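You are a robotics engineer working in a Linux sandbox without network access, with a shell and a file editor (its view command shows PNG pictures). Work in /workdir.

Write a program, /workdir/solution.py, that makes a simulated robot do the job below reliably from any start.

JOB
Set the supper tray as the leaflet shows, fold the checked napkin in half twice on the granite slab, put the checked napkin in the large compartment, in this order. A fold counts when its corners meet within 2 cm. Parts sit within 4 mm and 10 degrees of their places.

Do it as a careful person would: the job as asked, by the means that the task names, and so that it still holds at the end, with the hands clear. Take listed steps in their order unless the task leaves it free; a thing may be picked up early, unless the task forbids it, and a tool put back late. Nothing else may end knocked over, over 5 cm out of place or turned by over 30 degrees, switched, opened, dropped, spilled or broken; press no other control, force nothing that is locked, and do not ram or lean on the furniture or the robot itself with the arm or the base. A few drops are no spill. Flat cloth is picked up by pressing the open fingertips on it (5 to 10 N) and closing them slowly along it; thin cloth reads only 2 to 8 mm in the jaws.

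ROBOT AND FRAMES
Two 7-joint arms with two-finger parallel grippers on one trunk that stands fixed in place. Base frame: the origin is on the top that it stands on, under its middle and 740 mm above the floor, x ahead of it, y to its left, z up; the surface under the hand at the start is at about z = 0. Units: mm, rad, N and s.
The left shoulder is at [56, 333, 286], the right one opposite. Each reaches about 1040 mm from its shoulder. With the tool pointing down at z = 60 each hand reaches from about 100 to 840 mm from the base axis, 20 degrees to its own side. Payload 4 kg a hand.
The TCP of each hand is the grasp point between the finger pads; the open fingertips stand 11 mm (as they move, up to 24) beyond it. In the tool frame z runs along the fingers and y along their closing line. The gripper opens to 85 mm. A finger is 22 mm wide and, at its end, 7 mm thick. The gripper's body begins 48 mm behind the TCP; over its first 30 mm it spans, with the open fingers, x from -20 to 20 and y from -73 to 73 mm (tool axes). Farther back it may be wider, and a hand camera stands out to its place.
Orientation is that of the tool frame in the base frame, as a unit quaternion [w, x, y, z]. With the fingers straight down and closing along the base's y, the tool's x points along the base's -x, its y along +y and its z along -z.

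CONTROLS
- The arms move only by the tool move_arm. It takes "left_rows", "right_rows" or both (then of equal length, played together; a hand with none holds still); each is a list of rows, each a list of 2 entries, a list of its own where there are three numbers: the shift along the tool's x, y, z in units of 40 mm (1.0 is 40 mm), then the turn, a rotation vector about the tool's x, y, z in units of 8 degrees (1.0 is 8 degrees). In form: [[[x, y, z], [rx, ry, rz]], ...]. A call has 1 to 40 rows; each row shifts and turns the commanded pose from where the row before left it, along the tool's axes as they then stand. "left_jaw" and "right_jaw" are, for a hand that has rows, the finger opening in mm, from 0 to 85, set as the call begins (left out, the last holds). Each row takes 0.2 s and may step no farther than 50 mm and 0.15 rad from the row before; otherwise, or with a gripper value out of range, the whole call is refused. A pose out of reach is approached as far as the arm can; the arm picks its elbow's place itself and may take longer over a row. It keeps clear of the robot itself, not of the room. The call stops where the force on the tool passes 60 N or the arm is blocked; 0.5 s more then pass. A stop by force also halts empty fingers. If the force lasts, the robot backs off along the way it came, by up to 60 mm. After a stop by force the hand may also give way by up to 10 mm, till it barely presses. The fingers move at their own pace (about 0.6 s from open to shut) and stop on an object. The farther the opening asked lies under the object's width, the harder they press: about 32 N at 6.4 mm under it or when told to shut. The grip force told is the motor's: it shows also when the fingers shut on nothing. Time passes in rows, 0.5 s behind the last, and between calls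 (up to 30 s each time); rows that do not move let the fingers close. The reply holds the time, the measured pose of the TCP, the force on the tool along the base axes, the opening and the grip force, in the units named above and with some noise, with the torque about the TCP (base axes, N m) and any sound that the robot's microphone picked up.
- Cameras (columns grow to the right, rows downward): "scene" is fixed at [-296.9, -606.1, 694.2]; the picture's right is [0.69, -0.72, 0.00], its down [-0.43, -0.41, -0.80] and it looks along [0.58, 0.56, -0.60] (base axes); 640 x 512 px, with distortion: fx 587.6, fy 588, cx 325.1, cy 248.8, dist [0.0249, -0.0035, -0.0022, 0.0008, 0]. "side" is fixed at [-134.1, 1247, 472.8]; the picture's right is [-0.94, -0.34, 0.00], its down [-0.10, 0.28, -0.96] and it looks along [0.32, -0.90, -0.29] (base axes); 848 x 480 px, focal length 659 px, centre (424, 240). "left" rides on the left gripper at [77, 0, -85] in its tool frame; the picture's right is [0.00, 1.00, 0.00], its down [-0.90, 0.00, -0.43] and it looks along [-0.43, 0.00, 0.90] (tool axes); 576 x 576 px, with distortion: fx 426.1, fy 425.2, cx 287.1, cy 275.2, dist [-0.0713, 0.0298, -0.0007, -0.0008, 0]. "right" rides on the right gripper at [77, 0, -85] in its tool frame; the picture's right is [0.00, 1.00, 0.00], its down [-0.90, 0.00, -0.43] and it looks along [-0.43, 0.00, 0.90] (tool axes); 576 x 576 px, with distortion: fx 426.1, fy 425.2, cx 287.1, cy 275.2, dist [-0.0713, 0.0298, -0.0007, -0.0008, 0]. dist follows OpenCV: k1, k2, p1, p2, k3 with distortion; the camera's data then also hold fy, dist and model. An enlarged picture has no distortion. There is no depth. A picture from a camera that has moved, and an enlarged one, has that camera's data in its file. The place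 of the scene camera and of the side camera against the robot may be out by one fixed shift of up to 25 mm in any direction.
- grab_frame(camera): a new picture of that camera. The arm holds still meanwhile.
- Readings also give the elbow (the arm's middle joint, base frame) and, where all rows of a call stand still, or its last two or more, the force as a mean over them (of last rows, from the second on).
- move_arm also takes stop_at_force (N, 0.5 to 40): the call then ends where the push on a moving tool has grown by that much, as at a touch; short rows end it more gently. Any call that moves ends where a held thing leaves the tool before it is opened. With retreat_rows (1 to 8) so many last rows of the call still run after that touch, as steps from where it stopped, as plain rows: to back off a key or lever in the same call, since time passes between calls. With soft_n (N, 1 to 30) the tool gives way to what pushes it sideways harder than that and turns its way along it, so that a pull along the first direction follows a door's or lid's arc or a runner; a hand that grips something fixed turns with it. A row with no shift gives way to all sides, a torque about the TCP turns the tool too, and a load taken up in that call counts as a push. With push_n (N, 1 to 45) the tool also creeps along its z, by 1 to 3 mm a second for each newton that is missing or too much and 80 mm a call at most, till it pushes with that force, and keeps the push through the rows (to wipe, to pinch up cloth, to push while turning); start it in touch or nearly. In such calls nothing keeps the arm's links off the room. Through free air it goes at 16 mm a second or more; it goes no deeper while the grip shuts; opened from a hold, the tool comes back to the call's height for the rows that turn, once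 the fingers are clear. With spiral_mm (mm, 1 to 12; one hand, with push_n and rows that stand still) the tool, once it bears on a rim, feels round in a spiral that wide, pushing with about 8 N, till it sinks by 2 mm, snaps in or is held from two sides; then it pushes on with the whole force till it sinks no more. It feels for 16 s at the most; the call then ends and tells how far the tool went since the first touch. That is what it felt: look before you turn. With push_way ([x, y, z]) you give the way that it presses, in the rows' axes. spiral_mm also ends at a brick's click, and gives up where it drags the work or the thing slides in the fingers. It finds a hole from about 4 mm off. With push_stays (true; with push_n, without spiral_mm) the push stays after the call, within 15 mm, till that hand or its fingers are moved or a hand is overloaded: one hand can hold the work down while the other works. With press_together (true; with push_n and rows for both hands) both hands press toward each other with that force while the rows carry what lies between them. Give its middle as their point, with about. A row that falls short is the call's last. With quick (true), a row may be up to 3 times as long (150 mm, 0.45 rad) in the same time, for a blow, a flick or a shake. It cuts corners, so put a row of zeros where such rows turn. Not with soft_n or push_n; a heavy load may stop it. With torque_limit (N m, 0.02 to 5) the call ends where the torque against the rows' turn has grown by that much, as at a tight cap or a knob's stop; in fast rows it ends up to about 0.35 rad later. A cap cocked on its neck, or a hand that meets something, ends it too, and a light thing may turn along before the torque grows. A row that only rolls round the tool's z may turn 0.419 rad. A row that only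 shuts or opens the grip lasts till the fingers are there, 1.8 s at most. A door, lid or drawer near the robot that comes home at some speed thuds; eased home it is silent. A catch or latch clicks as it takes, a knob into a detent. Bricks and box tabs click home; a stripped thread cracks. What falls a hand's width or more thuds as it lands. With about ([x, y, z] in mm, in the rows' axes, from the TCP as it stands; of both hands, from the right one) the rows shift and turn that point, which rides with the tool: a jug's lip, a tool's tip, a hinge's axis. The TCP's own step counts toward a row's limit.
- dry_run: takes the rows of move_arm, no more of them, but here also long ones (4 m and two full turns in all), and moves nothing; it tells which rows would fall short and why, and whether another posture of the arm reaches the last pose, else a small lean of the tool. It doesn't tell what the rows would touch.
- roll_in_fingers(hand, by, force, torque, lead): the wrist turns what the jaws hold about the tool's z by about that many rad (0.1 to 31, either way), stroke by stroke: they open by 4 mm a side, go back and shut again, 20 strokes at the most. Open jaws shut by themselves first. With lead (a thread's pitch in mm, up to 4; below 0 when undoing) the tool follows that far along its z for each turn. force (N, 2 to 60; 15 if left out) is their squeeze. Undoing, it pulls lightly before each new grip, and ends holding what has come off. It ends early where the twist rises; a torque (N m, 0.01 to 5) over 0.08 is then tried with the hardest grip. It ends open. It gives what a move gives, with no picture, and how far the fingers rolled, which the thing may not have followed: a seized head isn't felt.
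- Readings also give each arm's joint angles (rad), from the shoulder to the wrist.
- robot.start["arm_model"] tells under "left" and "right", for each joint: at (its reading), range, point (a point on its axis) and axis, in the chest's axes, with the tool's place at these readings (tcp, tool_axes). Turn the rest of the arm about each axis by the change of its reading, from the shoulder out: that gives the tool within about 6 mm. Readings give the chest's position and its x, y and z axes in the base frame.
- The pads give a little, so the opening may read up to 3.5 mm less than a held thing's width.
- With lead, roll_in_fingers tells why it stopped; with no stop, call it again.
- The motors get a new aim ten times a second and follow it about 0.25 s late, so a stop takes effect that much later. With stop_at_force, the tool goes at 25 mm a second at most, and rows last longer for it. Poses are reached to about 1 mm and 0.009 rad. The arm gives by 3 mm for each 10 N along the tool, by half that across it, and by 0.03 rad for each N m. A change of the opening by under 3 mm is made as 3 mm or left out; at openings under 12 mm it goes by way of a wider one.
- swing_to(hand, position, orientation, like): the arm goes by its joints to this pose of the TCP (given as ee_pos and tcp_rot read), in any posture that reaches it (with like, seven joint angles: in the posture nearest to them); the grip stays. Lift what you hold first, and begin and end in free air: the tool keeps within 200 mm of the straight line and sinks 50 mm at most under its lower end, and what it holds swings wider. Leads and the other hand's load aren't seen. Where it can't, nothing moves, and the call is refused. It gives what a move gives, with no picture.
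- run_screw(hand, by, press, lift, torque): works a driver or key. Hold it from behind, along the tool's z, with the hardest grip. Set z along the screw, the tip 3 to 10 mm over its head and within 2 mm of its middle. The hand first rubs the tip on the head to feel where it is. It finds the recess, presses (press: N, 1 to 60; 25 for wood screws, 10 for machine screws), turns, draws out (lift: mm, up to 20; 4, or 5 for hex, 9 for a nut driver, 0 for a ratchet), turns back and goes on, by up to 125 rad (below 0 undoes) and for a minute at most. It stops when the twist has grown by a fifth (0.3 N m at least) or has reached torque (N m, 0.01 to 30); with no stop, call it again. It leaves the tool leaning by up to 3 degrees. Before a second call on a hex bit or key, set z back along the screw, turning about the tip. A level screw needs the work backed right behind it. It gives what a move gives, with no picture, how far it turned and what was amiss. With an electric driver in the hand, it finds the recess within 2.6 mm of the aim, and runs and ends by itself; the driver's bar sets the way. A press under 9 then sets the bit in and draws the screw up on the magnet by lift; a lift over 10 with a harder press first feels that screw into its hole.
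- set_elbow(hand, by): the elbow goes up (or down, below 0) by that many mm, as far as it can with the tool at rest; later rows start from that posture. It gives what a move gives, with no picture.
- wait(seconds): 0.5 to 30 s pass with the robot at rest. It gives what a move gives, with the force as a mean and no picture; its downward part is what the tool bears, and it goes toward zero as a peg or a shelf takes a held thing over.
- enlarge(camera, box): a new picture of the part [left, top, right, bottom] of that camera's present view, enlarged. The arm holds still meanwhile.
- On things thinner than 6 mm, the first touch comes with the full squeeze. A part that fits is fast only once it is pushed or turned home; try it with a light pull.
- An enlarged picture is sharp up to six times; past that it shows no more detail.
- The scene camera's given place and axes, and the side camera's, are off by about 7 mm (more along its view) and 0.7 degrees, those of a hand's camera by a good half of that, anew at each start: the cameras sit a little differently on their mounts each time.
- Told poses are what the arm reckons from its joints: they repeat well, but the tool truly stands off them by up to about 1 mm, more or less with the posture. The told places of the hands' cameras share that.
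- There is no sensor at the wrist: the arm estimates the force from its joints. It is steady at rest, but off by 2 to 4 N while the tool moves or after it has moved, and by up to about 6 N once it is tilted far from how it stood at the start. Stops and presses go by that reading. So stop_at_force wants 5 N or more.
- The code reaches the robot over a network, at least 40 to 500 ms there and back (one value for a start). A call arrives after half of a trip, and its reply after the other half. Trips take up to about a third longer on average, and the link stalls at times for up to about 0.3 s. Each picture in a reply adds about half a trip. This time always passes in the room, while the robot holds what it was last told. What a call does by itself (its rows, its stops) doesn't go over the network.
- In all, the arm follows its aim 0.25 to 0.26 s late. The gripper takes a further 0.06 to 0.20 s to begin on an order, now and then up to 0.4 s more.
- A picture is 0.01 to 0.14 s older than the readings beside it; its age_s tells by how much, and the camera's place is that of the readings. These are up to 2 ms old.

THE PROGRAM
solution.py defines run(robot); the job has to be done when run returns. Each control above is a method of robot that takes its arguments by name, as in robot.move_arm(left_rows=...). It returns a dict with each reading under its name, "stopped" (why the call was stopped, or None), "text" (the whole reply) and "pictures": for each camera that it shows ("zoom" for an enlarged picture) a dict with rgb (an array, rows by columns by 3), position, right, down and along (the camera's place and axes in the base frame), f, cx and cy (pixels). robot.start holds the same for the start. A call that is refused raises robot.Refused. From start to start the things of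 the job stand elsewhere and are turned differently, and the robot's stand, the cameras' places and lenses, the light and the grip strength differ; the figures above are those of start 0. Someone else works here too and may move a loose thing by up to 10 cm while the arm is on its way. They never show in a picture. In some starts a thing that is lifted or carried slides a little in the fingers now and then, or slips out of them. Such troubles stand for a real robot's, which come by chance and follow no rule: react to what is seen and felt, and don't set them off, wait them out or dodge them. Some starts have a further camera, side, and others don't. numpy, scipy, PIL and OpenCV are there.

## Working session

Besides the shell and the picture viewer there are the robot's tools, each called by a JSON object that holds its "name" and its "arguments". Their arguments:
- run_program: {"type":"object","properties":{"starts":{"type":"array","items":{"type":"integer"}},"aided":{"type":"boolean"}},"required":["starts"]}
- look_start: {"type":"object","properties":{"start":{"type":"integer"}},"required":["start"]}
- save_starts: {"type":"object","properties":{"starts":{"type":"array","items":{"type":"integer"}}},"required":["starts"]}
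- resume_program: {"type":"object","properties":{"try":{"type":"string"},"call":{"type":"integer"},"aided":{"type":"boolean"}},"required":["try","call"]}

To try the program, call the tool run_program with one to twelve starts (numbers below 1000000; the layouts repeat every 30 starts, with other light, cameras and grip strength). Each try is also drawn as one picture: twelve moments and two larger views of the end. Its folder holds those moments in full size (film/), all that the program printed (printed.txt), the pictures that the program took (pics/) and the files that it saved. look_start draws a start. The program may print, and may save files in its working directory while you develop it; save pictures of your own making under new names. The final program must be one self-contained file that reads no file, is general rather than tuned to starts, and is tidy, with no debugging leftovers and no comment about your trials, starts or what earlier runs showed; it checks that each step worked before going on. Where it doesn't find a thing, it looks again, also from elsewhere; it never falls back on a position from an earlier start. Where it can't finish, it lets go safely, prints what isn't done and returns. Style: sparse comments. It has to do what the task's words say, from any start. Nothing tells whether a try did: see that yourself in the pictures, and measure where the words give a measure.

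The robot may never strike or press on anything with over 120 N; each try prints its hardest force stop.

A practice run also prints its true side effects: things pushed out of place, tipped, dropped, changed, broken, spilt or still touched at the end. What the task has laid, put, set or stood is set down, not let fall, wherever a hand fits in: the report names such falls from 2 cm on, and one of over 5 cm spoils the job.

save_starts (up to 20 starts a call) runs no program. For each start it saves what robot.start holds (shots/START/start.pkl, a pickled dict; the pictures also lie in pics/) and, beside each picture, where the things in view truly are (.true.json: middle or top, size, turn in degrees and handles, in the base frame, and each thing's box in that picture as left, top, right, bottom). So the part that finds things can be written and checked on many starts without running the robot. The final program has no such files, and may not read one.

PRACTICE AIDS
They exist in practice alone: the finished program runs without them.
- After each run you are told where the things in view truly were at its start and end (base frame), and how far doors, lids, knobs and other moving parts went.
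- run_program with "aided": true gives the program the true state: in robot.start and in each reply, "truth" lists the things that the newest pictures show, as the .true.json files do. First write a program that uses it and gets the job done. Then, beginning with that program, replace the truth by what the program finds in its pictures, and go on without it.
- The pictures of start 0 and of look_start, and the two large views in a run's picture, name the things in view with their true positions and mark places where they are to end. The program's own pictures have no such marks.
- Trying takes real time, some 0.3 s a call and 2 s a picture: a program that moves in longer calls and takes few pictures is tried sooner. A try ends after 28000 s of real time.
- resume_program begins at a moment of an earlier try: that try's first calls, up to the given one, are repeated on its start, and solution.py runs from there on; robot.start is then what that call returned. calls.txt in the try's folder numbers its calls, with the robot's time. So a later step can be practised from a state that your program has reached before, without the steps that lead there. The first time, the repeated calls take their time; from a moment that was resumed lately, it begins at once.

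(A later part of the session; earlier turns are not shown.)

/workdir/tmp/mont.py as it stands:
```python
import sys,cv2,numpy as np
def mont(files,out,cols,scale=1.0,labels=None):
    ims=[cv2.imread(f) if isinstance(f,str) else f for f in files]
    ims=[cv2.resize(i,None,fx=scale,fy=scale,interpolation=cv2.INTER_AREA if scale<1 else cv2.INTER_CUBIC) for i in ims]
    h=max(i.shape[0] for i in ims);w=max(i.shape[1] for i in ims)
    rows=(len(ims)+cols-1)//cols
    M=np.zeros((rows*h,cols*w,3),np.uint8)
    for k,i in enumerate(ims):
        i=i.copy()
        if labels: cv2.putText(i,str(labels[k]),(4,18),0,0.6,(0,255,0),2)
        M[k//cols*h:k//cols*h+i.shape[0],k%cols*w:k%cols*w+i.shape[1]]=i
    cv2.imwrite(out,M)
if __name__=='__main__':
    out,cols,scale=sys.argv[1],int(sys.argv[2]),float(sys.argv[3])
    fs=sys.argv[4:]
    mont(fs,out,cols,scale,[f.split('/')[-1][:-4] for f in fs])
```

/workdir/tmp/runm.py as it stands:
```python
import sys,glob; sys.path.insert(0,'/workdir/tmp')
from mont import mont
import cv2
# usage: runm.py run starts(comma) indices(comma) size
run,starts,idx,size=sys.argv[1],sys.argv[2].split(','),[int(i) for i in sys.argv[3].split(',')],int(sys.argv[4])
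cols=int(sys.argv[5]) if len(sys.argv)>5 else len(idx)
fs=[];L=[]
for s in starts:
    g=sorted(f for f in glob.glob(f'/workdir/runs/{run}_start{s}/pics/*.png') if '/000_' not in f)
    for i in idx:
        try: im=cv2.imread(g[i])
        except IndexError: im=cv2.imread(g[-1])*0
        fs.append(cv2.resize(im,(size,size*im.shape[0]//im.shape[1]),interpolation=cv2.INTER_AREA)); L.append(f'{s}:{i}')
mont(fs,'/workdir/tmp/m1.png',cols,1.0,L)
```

{"name": "run_program", "arguments": {"starts": [366,396,426,456,486,516,546,576,606,636,666,696], "aided": true}}

```text
start 366: the program ran to its end; ended at 44 s after 24 calls; force stops 0; side effects: none; picture: runs/010_start366/film.png
truly, at the start (base frame, mm): soup cup middle [106.0, -219.0, 34.0], turned -32.0 degrees; soup cup cover middle [248.0, -190.0, 17.0], turned -114.0 degrees; salt pot middle [501.0, -48.0, 27.0], turned 130.0 degrees; pepper pot middle [455.0, -117.0, 27.0], turned -36.0 degrees; relish dish middle [396.0, -270.0, 16.0], turned -95.0 degrees; beech soup spoon middle [216.0, -116.0, 7.0], turned -87.0 degrees; checked napkin middle [371.0, -806.0, 8.0], its own corners [[209.0, -634.0, 9.0], [202.0, -958.0, 9.0], [525.0, -972.0, 9.0], [532.0, -648.0, 9.0]], 100% lying open; granite slab top [371.0, -806.0, 8.0], turned -91.0 degrees; large compartment top [301.0, -404.0, 6.0], turned -91.0 degrees; supper tray middle [357.0, -435.0, 9.0], turned -91.0 degrees; empanada middle [422.0, 59.0, 23.0], turned -88.0 degrees; leaflet middle [646.0, -390.0, 133.0], turned -91.0 degrees; empanada middle [340.0, 60.0, 23.0], turned -97.0 degrees; walnut board middle [340.0, 60.0, 6.0], turned -91.0 degrees; empanada middle [258.0, 61.0, 23.0], turned -86.0 degrees
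truly, at the end (base frame, mm): soup cup middle [106.0, -219.0, 34.0], turned -32.0 degrees; soup cup cover middle [248.0, -190.0, 17.0], turned -114.0 degrees; salt pot middle [501.0, -48.0, 27.0], turned 130.0 degrees; pepper pot middle [455.0, -117.0, 27.0], turned -36.0 degrees; relish dish middle [396.0, -270.0, 16.0], turned -95.0 degrees; beech soup spoon middle [216.0, -116.0, 7.0], turned -87.0 degrees; checked napkin middle [366.0, -739.0, 11.0], its own corners [[194.0, -658.0, 9.0], [209.0, -679.0, 21.0], [526.0, -669.0, 9.0], [518.0, -661.0, 9.0]], 53% lying open; granite slab top [371.0, -806.0, 8.0], turned -91.0 degrees; large compartment top [301.0, -404.0, 6.0], turned -91.0 degrees; empanada middle [422.0, 59.0, 23.0], turned -88.0 degrees; empanada middle [340.0, 60.0, 23.0], turned -97.0 degrees; walnut board middle [340.0, 60.0, 6.0], turned -91.0 degrees; leaflet middle [646.0, -390.0, 133.0], turned -91.0 degrees; empanada middle [258.0, 61.0, 23.0], turned -86.0 degrees; supper tray middle [357.0, -435.0, 9.0], turned -91.0 degrees

start 396: the program ran to its end; ended at 46 s after 24 calls; force stops 0; side effects: none; picture: runs/010_start396/film.png
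truly, at the start (base frame, mm): soup cup middle [106.0, -219.0, 34.0], turned -32.0 degrees; soup cup cover middle [248.0, -190.0, 17.0], turned -114.0 degrees; salt pot middle [501.0, -48.0, 27.0], turned 130.0 degrees; pepper pot middle [455.0, -117.0, 27.0], turned -36.0 degrees; relish dish middle [396.0, -270.0, 16.0], turned -95.0 degrees; beech soup spoon middle [216.0, -116.0, 7.0], turned -87.0 degrees; checked napkin middle [371.0, -806.0, 8.0], its own corners [[209.0, -634.0, 9.0], [202.0, -958.0, 9.0], [525.0, -972.0, 9.0], [532.0, -648.0, 9.0]], 100% lying open; granite slab top [371.0, -806.0, 8.0], turned -91.0 degrees; large compartment top [301.0, -404.0, 6.0], turned -91.0 degrees; leaflet middle [646.0, -390.0, 133.0], turned -91.0 degrees; supper tray middle [357.0, -435.0, 9.0], turned -91.0 degrees; empanada middle [340.0, 60.0, 23.0], turned -97.0 degrees; empanada middle [422.0, 59.0, 23.0], turned -88.0 degrees; walnut board middle [340.0, 60.0, 6.0], turned -91.0 degrees; empanada middle [258.0, 61.0, 23.0], turned -86.0 degrees; white pizza box inner wall middle [352.0, 198.0, 2.0], turned to 0.0 degrees (shut 90.0, open 0.0)
truly, at the end (base frame, mm): soup cup middle [106.0, -219.0, 34.0], turned -32.0 degrees; soup cup cover middle [248.0, -190.0, 17.0], turned -114.0 degrees; salt pot middle [501.0, -48.0, 27.0], turned 130.0 degrees; pepper pot middle [455.0, -117.0, 27.0], turned -36.0 degrees; relish dish middle [396.0, -270.0, 16.0], turned -95.0 degrees; beech soup spoon middle [216.0, -116.0, 7.0], turned -87.0 degrees; checked napkin middle [398.0, -681.0, 14.0], its own corners [[214.0, -677.0, 9.0], [267.0, -710.0, 55.0], [521.0, -672.0, 21.0], [509.0, -579.0, 1.0]], 46% lying open; granite slab top [371.0, -806.0, 8.0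], turned -91.0 degrees; large compartment top [301.0, -404.0, 6.0], turned -91.0 degrees; empanada middle [340.0, 60.0, 23.0], turned -97.0 degrees; empanada middle [422.0, 59.0, 23.0], turned -88.0 degrees; walnut board middle [340.0, 60.0, 6.0], turned -91.0 degrees; empanada middle [258.0, 61.0, 23.0], turned -86.0 degrees; white pizza box inner wall middle [352.0, 198.0, 2.0], turned to 0.0 degrees (shut 90.0, open 0.0); white pizza box wall top middle [352.0, 225.0, 2.0], turned to -0.0 degrees (shut 90.0, open 0.0); supper tray middle [357.0, -435.0, 9.0], turned -91.0 degrees
truly, parts that move: white pizza box inner wall turns from 90 (shut) to 0 (open) degrees: 0 at the start, 0 to 0 on the way, 0 at the end; white pizza box wall top turns from 90 (shut) to 0 (open) degrees: -0 at the start, -0 to -0 on the way, -0 at the end

start 426: the program ran to its end; ended at 39 s after 23 calls; force stops 0; side effects: none; picture: runs/010_start426/film.png
truly, at the start (base frame, mm): soup cup middle [106.0, -219.0, 34.0], turned -32.0 degrees; soup cup cover middle [248.0, -190.0, 17.0], turned -114.0 degrees; salt pot middle [501.0, -48.0, 27.0], turned 130.0 degrees; pepper pot middle [455.0, -117.0, 27.0], turned -36.0 degrees; relish dish middle [396.0, -270.0, 16.0], turned -95.0 degrees; beech soup spoon middle [216.0, -116.0, 7.0], turned -87.0 degrees; checked napkin middle [371.0, -806.0, 8.0], its own corners [[209.0, -634.0, 9.0], [202.0, -958.0, 9.0], [525.0, -972.0, 9.0], [532.0, -648.0, 9.0]], 100% lying open; granite slab top [371.0, -806.0, 8.0], turned -91.0 degrees; large compartment top [301.0, -404.0, 6.0], turned -91.0 degrees; supper tray middle [357.0, -435.0, 9.0], turned -91.0 degrees; leaflet middle [646.0, -390.0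, 133.0], turned -91.0 degrees; empanada middle [422.0, 59.0, 23.0], turned -88.0 degrees; empanada middle [340.0, 60.0, 23.0], turned -97.0 degrees; walnut board middle [340.0, 60.0, 6.0], turned -91.0 degrees; empanada middle [258.0, 61.0, 23.0], turned -86.0 degrees
truly, at the end (base frame, mm): soup cup middle [106.0, -219.0, 34.0], turned -32.0 degrees; soup cup cover middle [248.0, -190.0, 17.0], turned -114.0 degrees; salt pot middle [501.0, -48.0, 27.0], turned 130.0 degrees; pepper pot middle [455.0, -117.0, 27.0], turned -36.0 degrees; relish dish middle [396.0, -270.0, 16.0], turned -95.0 degrees; beech soup spoon middle [216.0, -116.0, 7.0], turned -87.0 degrees; checked napkin middle [365.0, -747.0, 10.0], its own corners [[198.0, -656.0, 9.0], [299.0, -784.0, 10.0], [515.0, -675.0, 10.0], [522.0, -667.0, 9.0]], 53% lying open; granite slab top [371.0, -806.0, 8.0], turned -91.0 degrees; large compartment top [301.0, -404.0, 6.0], turned -91.0 degrees; empanada middle [422.0, 59.0, 23.0], turned -88.0 degrees; empanada middle [340.0, 60.0, 23.0], turned -97.0 degrees; walnut board middle [340.0, 60.0, 6.0], turned -91.0 degrees; empanada middle [258.0, 61.0, 23.0], turned -86.0 degrees; supper tray middle [357.0, -435.0, 9.0], turned -91.0 degrees; leaflet middle [646.0, -390.0, 133.0], turned -91.0 degrees

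start 456: the program ran to its end; ended at 35 s after 23 calls; force stops 0; side effects: none; picture: runs/010_start456/film.png
truly, at the start (base frame, mm): soup cup middle [106.0, -219.0, 34.0], turned -32.0 degrees; soup cup cover middle [248.0, -190.0, 17.0], turned -114.0 degrees; salt pot middle [501.0, -48.0, 27.0], turned 130.0 degrees; pepper pot middle [455.0, -117.0, 27.0], turned -36.0 degrees; relish dish middle [396.0, -270.0, 16.0], turned -95.0 degrees; beech soup spoon middle [216.0, -116.0, 7.0], turned -87.0 degrees; checked napkin middle [371.0, -806.0, 8.0], its own corners [[209.0, -634.0, 9.0], [202.0, -958.0, 9.0], [525.0, -972.0, 9.0], [532.0, -648.0, 9.0]], 100% lying open; granite slab top [371.0, -806.0, 8.0], turned -91.0 degrees; large compartment top [301.0, -404.0, 6.0], turned -91.0 degrees; empanada middle [422.0, 59.0, 23.0], turned -88.0 degrees; supper tray middle [357.0, -435.0, 9.0], turned -91.0 degrees; leaflet middle [646.0, -390.0, 133.0], turned -91.0 degrees; empanada middle [340.0, 60.0, 23.0], turned -97.0 degrees; walnut board middle [340.0, 60.0, 6.0], turned -91.0 degrees; empanada middle [258.0, 61.0, 23.0], turned -86.0 degrees; white pizza box right front ear middle [468.0, 249.0, 2.0], turned to -0.0 degrees (shut 90.0, open 0.0)
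truly, at the end (base frame, mm): soup cup middle [106.0, -219.0, 34.0], turned -32.0 degrees; soup cup cover middle [248.0, -190.0, 17.0], turned -114.0 degrees; salt pot middle [501.0, -48.0, 27.0], turned 130.0 degrees; pepper pot middle [455.0, -117.0, 27.0], turned -36.0 degrees; relish dish middle [396.0, -270.0, 16.0], turned -95.0 degrees; beech soup spoon middle [216.0, -116.0, 7.0], turned -87.0 degrees; checked napkin middle [382.0, -726.0, 12.0], its own corners [[208.0, -661.0, 9.0], [316.0, -761.0, 31.0], [521.0, -664.0, 10.0], [530.0, -644.0, 9.0]], 51% lying open; granite slab top [371.0, -806.0, 8.0], turned -91.0 degrees; large compartment top [301.0, -404.0, 6.0], turned -91.0 degrees; empanada middle [422.0, 59.0, 23.0], turned -88.0 degrees; empanada middle [340.0, 60.0, 23.0], turned -97.0 degrees; walnut board middle [340.0, 60.0, 6.0], turned -91.0 degrees; empanada middle [258.0, 61.0, 23.0], turned -86.0 degrees; white pizza box right front ear middle [468.0, 249.0, 2.0], turned to -0.0 degrees (shut 90.0, open 0.0); leaflet middle [646.0, -390.0, 133.0], turned -91.0 degrees; white pizza box inner wall middle [352.0, 198.0, 2.0], turned to 0.0 degrees (shut 90.0, open 0.0)
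truly, parts that move: white pizza box right front ear turns from 90 (shut) to 0 (open) degrees: -0 at the start, -0 to -0 on the way, -0 at the end; white pizza box inner wall turns from 90 (shut) to 0 (open) degrees: 0 at the start, 0 to 0 on the way, 0 at the end

start 486: the program ran to its end; ended at 45 s after 23 calls; force stops 0; side effects: none; picture: runs/010_start486/film.png
truly, at the start (base frame, mm): soup cup middle [106.0, -219.0, 34.0], turned -32.0 degrees; soup cup cover middle [248.0, -190.0, 17.0], turned -114.0 degrees; salt pot middle [501.0, -48.0, 27.0], turned 130.0 degrees; pepper pot middle [455.0, -117.0, 27.0], turned -36.0 degrees; relish dish middle [396.0, -270.0, 16.0], turned -95.0 degrees; beech soup spoon middle [216.0, -116.0, 7.0], turned -87.0 degrees; checked napkin middle [371.0, -806.0, 8.0], its own corners [[209.0, -634.0, 9.0], [202.0, -958.0, 9.0], [525.0, -972.0, 9.0], [532.0, -648.0, 9.0]], 100% lying open; granite slab top [371.0, -806.0, 8.0], turned -91.0 degrees; large compartment top [301.0, -404.0, 6.0], turned -91.0 degrees; empanada middle [340.0, 60.0, 23.0], turned -97.0 degrees; empanada middle [422.0, 59.0, 23.0], turned -88.0 degrees; walnut board middle [340.0, 60.0, 6.0], turned -91.0 degrees; supper tray middle [357.0, -435.0, 9.0], turned -91.0 degrees; empanada middle [258.0, 61.0, 23.0], turned -86.0 degrees; white pizza box inner wall middle [352.0, 198.0, 2.0], turned to 0.0 degrees (shut 90.0, open 0.0); leaflet middle [646.0, -390.0, 133.0], turned -91.0 degrees
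truly, at the end (base frame, mm): soup cup middle [106.0, -219.0, 34.0], turned -32.0 degrees; soup cup cover middle [248.0, -190.0, 17.0], turned -114.0 degrees; salt pot middle [501.0, -48.0, 27.0], turned 130.0 degrees; pepper pot middle [455.0, -117.0, 27.0], turned -36.0 degrees; relish dish middle [396.0, -270.0, 16.0], turned -95.0 degrees; beech soup spoon middle [216.0, -116.0, 7.0], turned -87.0 degrees; checked napkin middle [366.0, -742.0, 10.0], its own corners [[201.0, -646.0, 9.0], [316.0, -752.0, 10.0], [516.0, -672.0, 10.0], [524.0, -661.0, 9.0]], 54% lying open; granite slab top [371.0, -806.0, 8.0], turned -91.0 degrees; large compartment top [301.0, -404.0, 6.0], turned -91.0 degrees; empanada middle [340.0, 60.0, 23.0], turned -97.0 degrees; empanada middle [422.0, 59.0, 23.0], turned -88.0 degrees; walnut board middle [340.0, 60.0, 6.0], turned -91.0 degrees; empanada middle [258.0, 61.0, 23.0], turned -86.0 degrees; white pizza box inner wall middle [352.0, 198.0, 2.0], turned to 0.0 degrees (shut 90.0, open 0.0); white pizza box wall top middle [352.0, 225.0, 2.0], turned to -0.0 degrees (shut 90.0, open 0.0); white pizza box front wall middle [353.0, 252.0, 2.0], turned to -0.0 degrees (shut 90.0, open 0.0)
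truly, parts that move: white pizza box inner wall turns from 90 (shut) to 0 (open) degrees: 0 at the start, 0 to 0 on the way, 0 at the end; white pizza box wall top turns from 90 (shut) to 0 (open) degrees: -0 at the start, -0 to -0 on the way, -0 at the end; white pizza box front wall turns from 90 (shut) to 0 (open) degrees: -0 at the start, -0 to -0 on the way, -0 at the end

start 516: the program ran to its end; ended at 35 s after 23 calls; force stops 0; side effects: none; picture: runs/010_start516/film.png
truly, at the start (base frame, mm): soup cup middle [106.0, -219.0, 34.0], turned -32.0 degrees; soup cup cover middle [248.0, -190.0, 17.0], turned -114.0 degrees; salt pot middle [501.0, -48.0, 27.0], turned 130.0 degrees; pepper pot middle [455.0, -117.0, 27.0], turned -36.0 degrees; relish dish middle [396.0, -270.0, 16.0], turned -95.0 degrees; beech soup spoon middle [216.0, -116.0, 7.0], turned -87.0 degrees; checked napkin middle [371.0, -806.0, 8.0], its own corners [[209.0, -634.0, 9.0], [202.0, -958.0, 9.0], [525.0, -972.0, 9.0], [532.0, -648.0, 9.0]], 100% lying open; granite slab top [371.0, -806.0, 8.0], turned -91.0 degrees; large compartment top [301.0, -404.0, 6.0], turned -91.0 degrees; empanada middle [422.0, 59.0, 23.0], turned -88.0 degrees; empanada middle [340.0, 60.0, 23.0], turned -97.0 degrees; walnut board middle [340.0, 60.0, 6.0], turned -91.0 degrees; empanada middle [258.0, 61.0, 23.0], turned -86.0 degrees; white pizza box inner wall middle [352.0, 198.0, 2.0], turned to 0.0 degrees (shut 90.0, open 0.0); white pizza box wall top middle [352.0, 225.0, 2.0], turned to -0.0 degrees (shut 90.0, open 0.0); supper tray middle [357.0, -435.0, 9.0], turned -91.0 degrees
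truly, at the end (base frame, mm): soup cup middle [106.0, -219.0, 34.0], turned -32.0 degrees; soup cup cover middle [248.0, -190.0, 17.0], turned -114.0 degrees; salt pot middle [501.0, -48.0, 27.0], turned 130.0 degrees; pepper pot middle [455.0, -117.0, 27.0], turned -36.0 degrees; relish dish middle [396.0, -270.0, 16.0], turned -95.0 degrees; beech soup spoon middle [216.0, -116.0, 7.0], turned -87.0 degrees; checked napkin middle [383.0, -707.0, 13.0], its own corners [[205.0, -662.0, 9.0], [333.0, -726.0, 24.0], [520.0, -667.0, 10.0], [523.0, -604.0, 8.0]], 47% lying open; granite slab top [371.0, -806.0, 8.0], turned -91.0 degrees; large compartment top [301.0, -404.0, 6.0], turned -91.0 degrees; empanada middle [422.0, 59.0, 23.0], turned -88.0 degrees; empanada middle [340.0, 60.0, 23.0], turned -97.0 degrees; walnut board middle [340.0, 60.0, 6.0], turned -91.0 degrees; empanada middle [258.0, 61.0, 23.0], turned -86.0 degrees; white pizza box inner wall middle [352.0, 198.0, 2.0], turned to 0.0 degrees (shut 90.0, open 0.0); white pizza box wall top middle [352.0, 225.0, 2.0], turned to -0.0 degrees (shut 90.0, open 0.0); white pizza box front wall middle [353.0, 252.0, 2.0], turned to -0.0 degrees (shut 90.0, open 0.0)
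truly, parts that move: white pizza box inner wall turns from 90 (shut) to 0 (open) degrees: 0 at the start, 0 to 0 on the way, 0 at the end; white pizza box wall top turns from 90 (shut) to 0 (open) degrees: -0 at the start, -0 to -0 on the way, -0 at the end; white pizza box front wall turns from 90 (shut) to 0 (open) degrees: -0 at the start, -0 to -0 on the way, -0 at the end

start 546: the program ran to its end; ended at 38 s after 24 calls; force stops 0; side effects: none; picture: runs/010_start546/film.png
truly, at the start (base frame, mm): soup cup middle [106.0, -219.0, 34.0], turned -32.0 degrees; soup cup cover middle [248.0, -190.0, 17.0], turned -114.0 degrees; salt pot middle [501.0, -48.0, 27.0], turned 130.0 degrees; pepper pot middle [455.0, -117.0, 27.0], turned -36.0 degrees; relish dish middle [396.0, -270.0, 16.0], turned -95.0 degrees; beech soup spoon middle [216.0, -116.0, 7.0], turned -87.0 degrees; checked napkin middle [371.0, -806.0, 8.0], its own corners [[209.0, -634.0, 9.0], [202.0, -958.0, 9.0], [525.0, -972.0, 9.0], [532.0, -648.0, 9.0]], 100% lying open; granite slab top [371.0, -806.0, 8.0], turned -91.0 degrees; large compartment top [301.0, -404.0, 6.0], turned -91.0 degrees; empanada middle [422.0, 59.0, 23.0], turned -88.0 degrees; empanada middle [340.0, 60.0, 23.0], turned -97.0 degrees; walnut board middle [340.0, 60.0, 6.0], turned -91.0 degrees; empanada middle [258.0, 61.0, 23.0], turned -86.0 degrees; supper tray middle [357.0, -435.0, 9.0], turned -91.0 degrees; leaflet middle [646.0, -390.0, 133.0], turned -91.0 degrees; white pizza box inner wall middle [352.0, 198.0, 2.0], turned to 0.0 degrees (shut 90.0, open 0.0)
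truly, at the end (base frame, mm): soup cup middle [106.0, -219.0, 34.0], turned -32.0 degrees; soup cup cover middle [248.0, -190.0, 17.0], turned -114.0 degrees; salt pot middle [501.0, -48.0, 27.0], turned 130.0 degrees; pepper pot middle [455.0, -117.0, 27.0], turned -36.0 degrees; relish dish middle [396.0, -270.0, 16.0], turned -95.0 degrees; beech soup spoon middle [216.0, -116.0, 7.0], turned -87.0 degrees; checked napkin middle [389.0, -694.0, 12.0], its own corners [[198.0, -690.0, 9.0], [334.0, -730.0, 10.0], [522.0, -672.0, 12.0], [498.0, -578.0, 1.0]], 49% lying open; granite slab top [371.0, -806.0, 8.0], turned -91.0 degrees; large compartment top [301.0, -404.0, 6.0], turned -91.0 degrees; empanada middle [422.0, 59.0, 23.0], turned -88.0 degrees; empanada middle [340.0, 60.0, 23.0], turned -97.0 degrees; walnut board middle [340.0, 60.0, 6.0], turned -91.0 degrees; empanada middle [258.0, 61.0, 23.0], turned -86.0 degrees; white pizza box inner wall middle [352.0, 198.0, 2.0], turned to 0.0 degrees (shut 90.0, open 0.0); leaflet middle [646.0, -390.0, 133.0], turned -91.0 degrees; white pizza box wall top middle [352.0, 225.0, 2.0], turned to -0.0 degrees (shut 90.0, open 0.0)
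truly, parts that move: white pizza box inner wall turns from 90 (shut) to 0 (open) degrees: 0 at the start, 0 to 0 on the way, 0 at the end; white pizza box wall top turns from 90 (shut) to 0 (open) degrees: -0 at the start, -0 to -0 on the way, -0 at the end

start 576: the program ran to its end; ended at 36 s after 23 calls; force stops 0; side effects: none; picture: runs/010_start576/film.png
truly, at the start (base frame, mm): soup cup middle [106.0, -219.0, 34.0], turned -32.0 degrees; soup cup cover middle [248.0, -190.0, 17.0], turned -114.0 degrees; salt pot middle [501.0, -48.0, 27.0], turned 130.0 degrees; pepper pot middle [455.0, -117.0, 27.0], turned -36.0 degrees; relish dish middle [396.0, -270.0, 16.0], turned -95.0 degrees; beech soup spoon middle [216.0, -116.0, 7.0], turned -87.0 degrees; checked napkin middle [371.0, -806.0, 8.0], its own corners [[209.0, -634.0, 9.0], [202.0, -958.0, 9.0], [525.0, -972.0, 9.0], [532.0, -648.0, 9.0]], 100% lying open; granite slab top [371.0, -806.0, 8.0], turned -91.0 degrees; large compartment top [301.0, -404.0, 6.0], turned -91.0 degrees; supper tray middle [357.0, -435.0, 9.0], turned -91.0 degrees; leaflet middle [646.0, -390.0, 133.0], turned -91.0 degrees; empanada middle [340.0, 60.0, 23.0], turned -97.0 degrees; empanada middle [422.0, 59.0, 23.0], turned -88.0 degrees; walnut board middle [340.0, 60.0, 6.0], turned -91.0 degrees; empanada middle [258.0, 61.0, 23.0], turned -86.0 degrees; white pizza box inner wall middle [352.0, 198.0, 2.0], turned to 0.0 degrees (shut 90.0, open 0.0)
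truly, at the end (base frame, mm): soup cup middle [106.0, -219.0, 34.0], turned -32.0 degrees; soup cup cover middle [248.0, -190.0, 17.0], turned -114.0 degrees; salt pot middle [501.0, -48.0, 27.0], turned 130.0 degrees; pepper pot middle [455.0, -117.0, 27.0], turned -36.0 degrees; relish dish middle [396.0, -270.0, 16.0], turned -95.0 degrees; beech soup spoon middle [216.0, -116.0, 7.0], turned -87.0 degrees; checked napkin middle [375.0, -732.0, 11.0], its own corners [[199.0, -662.0, 9.0], [293.0, -759.0, 10.0], [527.0, -648.0, 10.0], [521.0, -642.0, 9.0]], 52% lying open; granite slab top [371.0, -806.0, 8.0], turned -91.0 degrees; large compartment top [301.0, -404.0, 6.0], turned -91.0 degrees; empanada middle [340.0, 60.0, 23.0], turned -97.0 degrees; empanada middle [422.0, 59.0, 23.0], turned -88.0 degrees; walnut board middle [340.0, 60.0, 6.0], turned -91.0 degrees; empanada middle [258.0, 61.0, 23.0], turned -86.0 degrees; white pizza box inner wall middle [352.0, 198.0, 2.0], turned to 0.0 degrees (shut 90.0, open 0.0); supper tray middle [357.0, -435.0, 9.0], turned -91.0 degrees; white pizza box wall top middle [352.0, 225.0, 2.0], turned to -0.0 degrees (shut 90.0, open 0.0)
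truly, parts that move: white pizza box inner wall turns from 90 (shut) to 0 (open) degrees: 0 at the start, 0 to 0 on the way, 0 at the end; white pizza box wall top turns from 90 (shut) to 0 (open) degrees: -0 at the start, -0 to -0 on the way, -0 at the end

start 606: the program ran to its end; ended at 38 s after 23 calls; force stops 0; side effects: none; picture: runs/010_start606/film.png
truly, at the start (base frame, mm): soup cup middle [106.0, -219.0, 34.0], turned -32.0 degrees; soup cup cover middle [248.0, -190.0, 17.0], turned -114.0 degrees; salt pot middle [501.0, -48.0, 27.0], turned 130.0 degrees; pepper pot middle [455.0, -117.0, 27.0], turned -36.0 degrees; relish dish middle [396.0, -270.0, 16.0], turned -95.0 degrees; beech soup spoon middle [216.0, -116.0, 7.0], turned -87.0 degrees; checked napkin middle [371.0, -806.0, 8.0], its own corners [[209.0, -634.0, 9.0], [202.0, -958.0, 9.0], [525.0, -972.0, 9.0], [532.0, -648.0, 9.0]], 100% lying open; granite slab top [371.0, -806.0, 8.0], turned -91.0 degrees; large compartment top [301.0, -404.0, 6.0], turned -91.0 degrees; empanada middle [422.0, 59.0, 23.0], turned -88.0 degrees; empanada middle [340.0, 60.0, 23.0], turned -97.0 degrees; walnut board middle [340.0, 60.0, 6.0], turned -91.0 degrees; supper tray middle [357.0, -435.0, 9.0], turned -91.0 degrees; empanada middle [258.0, 61.0, 23.0], turned -86.0 degrees; leaflet middle [646.0, -390.0, 133.0], turned -91.0 degrees; white pizza box inner wall middle [352.0, 198.0, 2.0], turned to 0.0 degrees (shut 90.0, open 0.0)
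truly, at the end (base frame, mm): soup cup middle [106.0, -219.0, 34.0], turned -32.0 degrees; soup cup cover middle [248.0, -190.0, 17.0], turned -114.0 degrees; salt pot middle [501.0, -48.0, 27.0], turned 130.0 degrees; pepper pot middle [455.0, -117.0, 27.0], turned -36.0 degrees; relish dish middle [396.0, -270.0, 16.0], turned -95.0 degrees; beech soup spoon middle [216.0, -116.0, 7.0], turned -87.0 degrees; checked napkin middle [371.0, -742.0, 10.0], its own corners [[200.0, -658.0, 9.0], [289.0, -765.0, 10.0], [525.0, -668.0, 9.0], [524.0, -663.0, 9.0]], 52% lying open; granite slab top [371.0, -806.0, 8.0], turned -91.0 degrees; large compartment top [301.0, -404.0, 6.0], turned -91.0 degrees; empanada middle [422.0, 59.0, 23.0], turned -88.0 degrees; empanada middle [340.0, 60.0, 23.0], turned -97.0 degrees; walnut board middle [340.0, 60.0, 6.0], turned -91.0 degrees; empanada middle [258.0, 61.0, 23.0], turned -86.0 degrees; leaflet middle [646.0, -390.0, 133.0], turned -91.0 degrees; white pizza box inner wall middle [352.0, 198.0, 2.0], turned to 0.0 degrees (shut 90.0, open 0.0); white pizza box wall top middle [352.0, 225.0, 2.0], turned to -0.0 degrees (shut 90.0, open 0.0)
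truly, parts that move: white pizza box inner wall turns from 90 (shut) to 0 (open) degrees: 0 at the start, 0 to 0 on the way, 0 at the end; white pizza box wall top turns from 90 (shut) to 0 (open) degrees: -0 at the start, -0 to -0 on the way, -0 at the end

start 636: the program ran to its end; ended at 39 s after 23 calls; force stops 0; side effects: none; picture: runs/010_start636/film.png
truly, at the start (base frame, mm): soup cup middle [106.0, -219.0, 34.0], turned -32.0 degrees; soup cup cover middle [248.0, -190.0, 17.0], turned -114.0 degrees; salt pot middle [501.0, -48.0, 27.0], turned 130.0 degrees; pepper pot middle [455.0, -117.0, 27.0], turned -36.0 degrees; relish dish middle [396.0, -270.0, 16.0], turned -95.0 degrees; beech soup spoon middle [216.0, -116.0, 7.0], turned -87.0 degrees; checked napkin middle [371.0, -806.0, 8.0], its own corners [[209.0, -634.0, 9.0], [202.0, -958.0, 9.0], [525.0, -972.0, 9.0], [532.0, -648.0, 9.0]], 100% lying open; granite slab top [371.0, -806.0, 8.0], turned -91.0 degrees; large compartment top [301.0, -404.0, 6.0], turned -91.0 degrees; empanada middle [340.0, 60.0, 23.0], turned -97.0 degrees; empanada middle [422.0, 59.0, 23.0], turned -88.0 degrees; walnut board middle [340.0, 60.0, 6.0], turned -91.0 degrees; empanada middle [258.0, 61.0, 23.0], turned -86.0 degrees; leaflet middle [646.0, -390.0, 133.0], turned -91.0 degrees; supper tray middle [357.0, -435.0, 9.0], turned -91.0 degrees; white pizza box inner wall middle [352.0, 198.0, 2.0], turned to 0.0 degrees (shut 90.0, open 0.0)
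truly, at the end (base frame, mm): soup cup middle [106.0, -219.0, 34.0], turned -32.0 degrees; soup cup cover middle [248.0, -190.0, 17.0], turned -114.0 degrees; salt pot middle [501.0, -48.0, 27.0], turned 130.0 degrees; pepper pot middle [455.0, -117.0, 27.0], turned -36.0 degrees; relish dish middle [396.0, -270.0, 16.0], turned -95.0 degrees; beech soup spoon middle [216.0, -116.0, 7.0], turned -87.0 degrees; checked napkin middle [376.0, -734.0, 10.0], its own corners [[203.0, -657.0, 9.0], [309.0, -761.0, 10.0], [527.0, -658.0, 10.0], [526.0, -648.0, 9.0]], 52% lying open; granite slab top [371.0, -806.0, 8.0], turned -91.0 degrees; large compartment top [301.0, -404.0, 6.0], turned -91.0 degrees; empanada middle [340.0, 60.0, 23.0], turned -97.0 degrees; empanada middle [422.0, 59.0, 23.0], turned -88.0 degrees; walnut board middle [340.0, 60.0, 6.0], turned -91.0 degrees; empanada middle [258.0, 61.0, 23.0], turned -86.0 degrees; white pizza box inner wall middle [352.0, 198.0, 2.0], turned to 0.0 degrees (shut 90.0, open 0.0); white pizza box wall top middle [352.0, 225.0, 2.0], turned to -0.0 degrees (shut 90.0, open 0.0); white pizza box front wall middle [353.0, 252.0, 2.0], turned to -0.0 degrees (shut 90.0, open 0.0)
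truly, parts that move: white pizza box inner wall turns from 90 (shut) to 0 (open) degrees: 0 at the start, 0 to 0 on the way, 0 at the end; white pizza box wall top turns from 90 (shut) to 0 (open) degrees: -0 at the start, -0 to -0 on the way, -0 at the end; white pizza box front wall turns from 90 (shut) to 0 (open) degrees: -0 at the start, -0 to -0 on the way, -0 at the end

start 666: the program ran to its end; ended at 40 s after 23 calls; force stops 0; side effects: none; picture: runs/010_start666/film.png
truly, at the start (base frame, mm): soup cup middle [106.0, -219.0, 34.0], turned -32.0 degrees; soup cup cover middle [248.0, -190.0, 17.0], turned -114.0 degrees; salt pot middle [501.0, -48.0, 27.0], turned 130.0 degrees; pepper pot middle [455.0, -117.0, 27.0], turned -36.0 degrees; relish dish middle [396.0, -270.0, 16.0], turned -95.0 degrees; beech soup spoon middle [216.0, -116.0, 7.0], turned -87.0 degrees; checked napkin middle [371.0, -806.0, 8.0], its own corners [[209.0, -634.0, 9.0], [202.0, -958.0, 9.0], [525.0, -972.0, 9.0], [532.0, -648.0, 9.0]], 100% lying open; granite slab top [371.0, -806.0, 8.0], turned -91.0 degrees; large compartment top [301.0, -404.0, 6.0], turned -91.0 degrees; empanada middle [422.0, 59.0, 23.0], turned -88.0 degrees; supper tray middle [357.0, -435.0, 9.0], turned -91.0 degrees; empanada middle [340.0, 60.0, 23.0], turned -97.0 degrees; walnut board middle [340.0, 60.0, 6.0], turned -91.0 degrees; leaflet middle [646.0, -390.0, 133.0], turned -91.0 degrees; white pizza box right front ear middle [468.0, 249.0, 2.0], turned to -0.0 degrees (shut 90.0, open 0.0); empanada middle [258.0, 61.0, 23.0], turned -86.0 degrees
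truly, at the end (base frame, mm): soup cup middle [106.0, -219.0, 34.0], turned -32.0 degrees; soup cup cover middle [248.0, -190.0, 17.0], turned -114.0 degrees; salt pot middle [501.0, -48.0, 27.0], turned 130.0 degrees; pepper pot middle [455.0, -117.0, 27.0], turned -36.0 degrees; relish dish middle [396.0, -270.0, 16.0], turned -95.0 degrees; beech soup spoon middle [216.0, -116.0, 7.0], turned -87.0 degrees; checked napkin middle [400.0, -693.0, 13.0], its own corners [[213.0, -674.0, 9.0], [351.0, -718.0, 28.0], [524.0, -679.0, 10.0], [522.0, -578.0, 1.0]], 47% lying open; granite slab top [371.0, -806.0, 8.0], turned -91.0 degrees; large compartment top [301.0, -404.0, 6.0], turned -91.0 degrees; empanada middle [422.0, 59.0, 23.0], turned -88.0 degrees; empanada middle [340.0, 60.0, 23.0], turned -97.0 degrees; walnut board middle [340.0, 60.0, 6.0], turned -91.0 degrees; white pizza box right front ear middle [468.0, 249.0, 2.0], turned to -0.0 degrees (shut 90.0, open 0.0); empanada middle [258.0, 61.0, 23.0], turned -86.0 degrees; white pizza box inner wall middle [352.0, 198.0, 2.0], turned to 0.0 degrees (shut 90.0, open 0.0); white pizza box wall top middle [352.0, 225.0, 2.0], turned to -0.0 degrees (shut 90.0, open 0.0)
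truly, parts that move: white pizza box right front ear turns from 90 (shut) to 0 (open) degrees: -0 at the start, -0 to -0 on the way, -0 at the end; white pizza box inner wall turns from 90 (shut) to 0 (open) degrees: 0 at the start, 0 to 0 on the way, 0 at the end; white pizza box wall top turns from 90 (shut) to 0 (open) degrees: -0 at the start, -0 to -0 on the way, -0 at the end

start 696: the program ran to its end; ended at 46 s after 24 calls; force stops 0; side effects: none; picture: runs/010_start696/film.png
truly, at the start (base frame, mm): soup cup middle [106.0, -219.0, 34.0], turned -32.0 degrees; soup cup cover middle [248.0, -190.0, 17.0], turned -114.0 degrees; salt pot middle [501.0, -48.0, 27.0], turned 130.0 degrees; pepper pot middle [455.0, -117.0, 27.0], turned -36.0 degrees; relish dish middle [396.0, -270.0, 16.0], turned -95.0 degrees; beech soup spoon middle [216.0, -116.0, 7.0], turned -87.0 degrees; checked napkin middle [371.0, -806.0, 8.0], its own corners [[209.0, -634.0, 9.0], [202.0, -958.0, 9.0], [525.0, -972.0, 9.0], [532.0, -648.0, 9.0]], 100% lying open; granite slab top [371.0, -806.0, 8.0], turned -91.0 degrees; large compartment top [301.0, -404.0, 6.0], turned -91.0 degrees; empanada middle [340.0, 60.0, 23.0], turned -97.0 degrees; empanada middle [422.0, 59.0, 23.0], turned -88.0 degrees; walnut board middle [340.0, 60.0, 6.0], turned -91.0 degrees; empanada middle [258.0, 61.0, 23.0], turned -86.0 degrees; supper tray middle [357.0, -435.0, 9.0], turned -91.0 degrees; leaflet middle [646.0, -390.0, 133.0], turned -91.0 degrees; white pizza box inner wall middle [352.0, 198.0, 2.0], turned to 0.0 degrees (shut 90.0, open 0.0)
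truly, at the end (base frame, mm): soup cup middle [106.0, -219.0, 34.0], turned -32.0 degrees; soup cup cover middle [248.0, -190.0, 17.0], turned -114.0 degrees; salt pot middle [501.0, -48.0, 27.0], turned 130.0 degrees; pepper pot middle [455.0, -117.0, 27.0], turned -36.0 degrees; relish dish middle [396.0, -270.0, 16.0], turned -95.0 degrees; beech soup spoon middle [216.0, -116.0, 7.0], turned -87.0 degrees; checked napkin middle [377.0, -725.0, 12.0], its own corners [[200.0, -664.0, 9.0], [329.0, -722.0, 10.0], [526.0, -668.0, 10.0], [523.0, -640.0, 9.0]], 50% lying open; granite slab top [371.0, -806.0, 8.0], turned -91.0 degrees; large compartment top [301.0, -404.0, 6.0], turned -91.0 degrees; empanada middle [340.0, 60.0, 23.0], turned -97.0 degrees; empanada middle [422.0, 59.0, 23.0], turned -88.0 degrees; walnut board middle [340.0, 60.0, 6.0], turned -91.0 degrees; empanada middle [258.0, 61.0, 23.0], turned -86.0 degrees; white pizza box inner wall middle [352.0, 198.0, 2.0], turned to 0.0 degrees (shut 90.0, open 0.0); white pizza box wall top middle [352.0, 225.0, 2.0], turned to -0.0 degrees (shut 90.0, open 0.0); white pizza box front wall middle [353.0, 252.0, 2.0], turned to -0.0 degrees (shut 90.0, open 0.0)
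truly, parts that move: white pizza box inner wall turns from 90 (shut) to 0 (open) degrees: 0 at the start, 0 to 0 on the way, 0 at the end; white pizza box wall top turns from 90 (shut) to 0 (open) degrees: -0 at the start, -0 to -0 on the way, -0 at the end; white pizza box front wall turns from 90 (shut) to 0 (open) degrees: -0 at the start, -0 to -0 on the way, -0 at the end
```

```bash
cd /workdir && S="366 396 426 456 486 516 546 576 606 636 666 696"; for s in $S; do echo "== $s"; grep -E "variant|pinched|LOC|stop|left the|reach|slip" runs/010_start$s/log.txt | cut -c1-200; done; python3 tmp/runm.py 010 $(echo $S | tr ' ' ,) 1,2,3 250 6
```

```text
== 366
variant (75, 25, 20, 45, 1, 1)
pinched 2.1
LOC a [[74, 175, 41], [334, 32, 13], [-19, 300, 9], [304, 304, 9]] 48.0 0.71
LOC b [[49, 216, 51], [350, 159, 9], [-19, 300, 9], [304, 304, 9]] 51.0 0.62
LOC end [[-4, 280, 21], [312, 297, 9], [-20, 301, 9], [304, 305, 9]] 38.0 0.53
LOC wiped [[-4, 280, 21], [312, 297, 9], [-20, 301, 9], [304, 305, 9]] 38.0 0.53
== 396
variant (75, 25, 40, 45, 1, 1)
pinched 1.5
LOC a [[97, 149, 20], [315, 21, 15], [-16, 309, 9], [307, 300, 9]] 56.0 0.72
LOC b [[69, 194, 35], [294, 98, 29], [-16, 309, 9], [307, 300, 9]] 60.0 0.61
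LOC end [[17, 243, 52], [259, 179, 31], [-17, 310, 9], [306, 300, 9]] 52.0 0.49
LOC wiped [[55, 250, 55], [307, 294, 21], [1, 282, 9], [291, 387, 1]] 55.0 0.46
== 426
variant (100, 20, 20, 45, 1, 1)
pinched 1.6
LOC a [[100, 109, 26], [322, 61, 9], [-15, 301, 9], [308, 298, 9]] 47.0 0.69
LOC b [[101, 141, 17], [336, 178, 9], [-15, 302, 9], [308, 298, 9]] 39.0 0.62
LOC end [[90, 177, 10], [301, 291, 10], [-16, 303, 9], [308, 299, 9]] 26.0 0.53
LOC wiped [[90, 177, 10], [301, 291, 10], [-16, 303, 9], [308, 299, 9]] 26.0 0.53
== 456
variant (100, 20, 40, 45, 1, 1)
pinched 2.0
LOC a [[96, 129, 25], [308, 74, 9], [-16, 298, 9], [308, 295, 9]] 74.0 0.64
LOC b [[95, 159, 22], [308, 158, 10], [-16, 298, 9], [308, 295, 9]] 65.0 0.56
LOC end [[89, 192, 31], [291, 261, 10], [-16, 298, 9], [307, 295, 9]] 43.0 0.5
LOC wiped [[106, 200, 31], [307, 302, 10], [-6, 298, 9], [315, 322, 9]] 43.0 0.51
== 486
variant (100, 30, 30, 45, 1, 1)
pinched 1.5
LOC a [[109, 76, 16], [300, -24, 12], [-11, 309, 9], [312, 299, 9]] 51.0 0.79
LOC b [[126, 143, 16], [341, 131, 9], [-11, 309, 9], [312, 299, 9]] 50.0 0.66
LOC end [[105, 208, 10], [302, 289, 10], [-14, 313, 9], [310, 299, 9]] 25.0 0.54
LOC wiped [[106, 209, 10], [302, 294, 10], [-14, 313, 9], [310, 305, 9]] 25.0 0.54
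== 516
variant (100, 10, 30, 45, 1, 0.6)
pinched 2.0
LOC a [[99, 92, 44], [289, 37, 22], [-16, 300, 9], [307, 294, 9]] 62.0 0.7
LOC b [[105, 154, 40], [277, 99, 9], [-16, 300, 9], [307, 294, 9]] 60.0 0.59
LOC end [[98, 215, 25], [290, 230, 20], [-17, 301, 9], [307, 295, 9]] 37.0 0.46
LOC wiped [[122, 236, 24], [306, 299, 10], [-9, 297, 9], [306, 362, 8]] 37.0 0.47
== 546
variant (125, 10, 30, 45, 1, 0.6)
pinched 2.0
LOC a [[90, 89, 23], [259, -4, 17], [-18, 297, 9], [306, 298, 9]] 56.0 0.75
LOC b [[98, 150, 16], [276, 84, 23], [-18, 297, 9], [306, 298, 9]] 54.0 0.61
LOC end [[91, 205, 10], [283, 174, 13], [-18, 299, 9], [306, 298, 9]] 30.0 0.51
LOC wiped [[123, 232, 10], [308, 294, 12], [-15, 269, 9], [280, 387, 1]] 32.0 0.49
== 576
variant (125, 20, 30, 45, 1, 0.8)
pinched 2.0
LOC a [[78, 107, 24], [324, 36, 9], [-15, 299, 9], [309, 303, 9]] 54.0 0.73
LOC b [[81, 149, 17], [344, 176, 9], [-15, 299, 9], [309, 303, 9]] 53.0 0.63
LOC end [[76, 198, 10], [313, 296, 10], [-15, 299, 9], [308, 303, 9]] 30.0 0.52
LOC wiped [[83, 202, 10], [312, 318, 10], [-15, 297, 9], [306, 324, 9]] 30.0 0.52
== 606
variant (125, 20, 45, 45, 1, 0.8)
pinched 2.1
LOC a [[80, 103, 25], [282, -7, 24], [-14, 300, 9], [310, 303, 9]] 66.0 0.74
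LOC b [[86, 146, 21], [336, 198, 9], [-14, 301, 9], [310, 303, 9]] 66.0 0.62
LOC end [[79, 196, 10], [311, 298, 9], [-14, 301, 9], [310, 303, 9]] 29.0 0.52
LOC wiped [[79, 196, 10], [311, 298, 9], [-14, 301, 9], [310, 303, 9]] 29.0 0.52
== 636
variant (140, 10, 40, 45, 1, 0.5)
pinched 2.1
LOC a [[87, 54, 9], [323, 54, 38], [-9, 302, 9], [312, 299, 9]] 66.0 0.76
LOC b [[88, 129, 16], [322, 199, 9], [-9, 302, 9], [312, 299, 9]] 65.0 0.63
LOC end [[92, 196, 10], [312, 289, 10], [-11, 303, 9], [312, 299, 9]] 25.0 0.51
LOC wiped [[99, 200, 10], [313, 308, 10], [-11, 302, 9], [311, 318, 9]] 26.0 0.52
== 666
variant (100, 20, 30, 20, 1, 1)
pinched 1.6
LOC a [[119, 131, 23], [248, 9, 9], [-16, 298, 9], [307, 298, 9]] 54.0 0.67
LOC b [[114, 168, 24], [283, 93, 27], [-16, 298, 9], [307, 298, 9]] 54.0 0.57
LOC end [[101, 210, 28], [276, 188, 11], [-16, 298, 9], [307, 298, 9]] 41.0 0.49
LOC wiped [[139, 244, 28], [310, 287, 10], [0, 285, 9], [304, 388, 1]] 41.0 0.47
== 696
variant (100, 20, 30, 0, 1, 1)
pinched 1.7
LOC a [[120, 142, 22], [282, 108, 18], [-17, 297, 9], [307, 298, 9]] 55.0 0.63
LOC b [[112, 184, 30], [308, 207, 10], [-17, 297, 9], [307, 298, 9]] 54.0 0.56
LOC end [[109, 230, 10], [304, 270, 11], [-17, 297, 9], [307, 298, 9]] 40.0 0.5
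LOC wiped [[117, 240, 10], [312, 298, 10], [-14, 295, 9], [308, 326, 9]] 39.0 0.5
```

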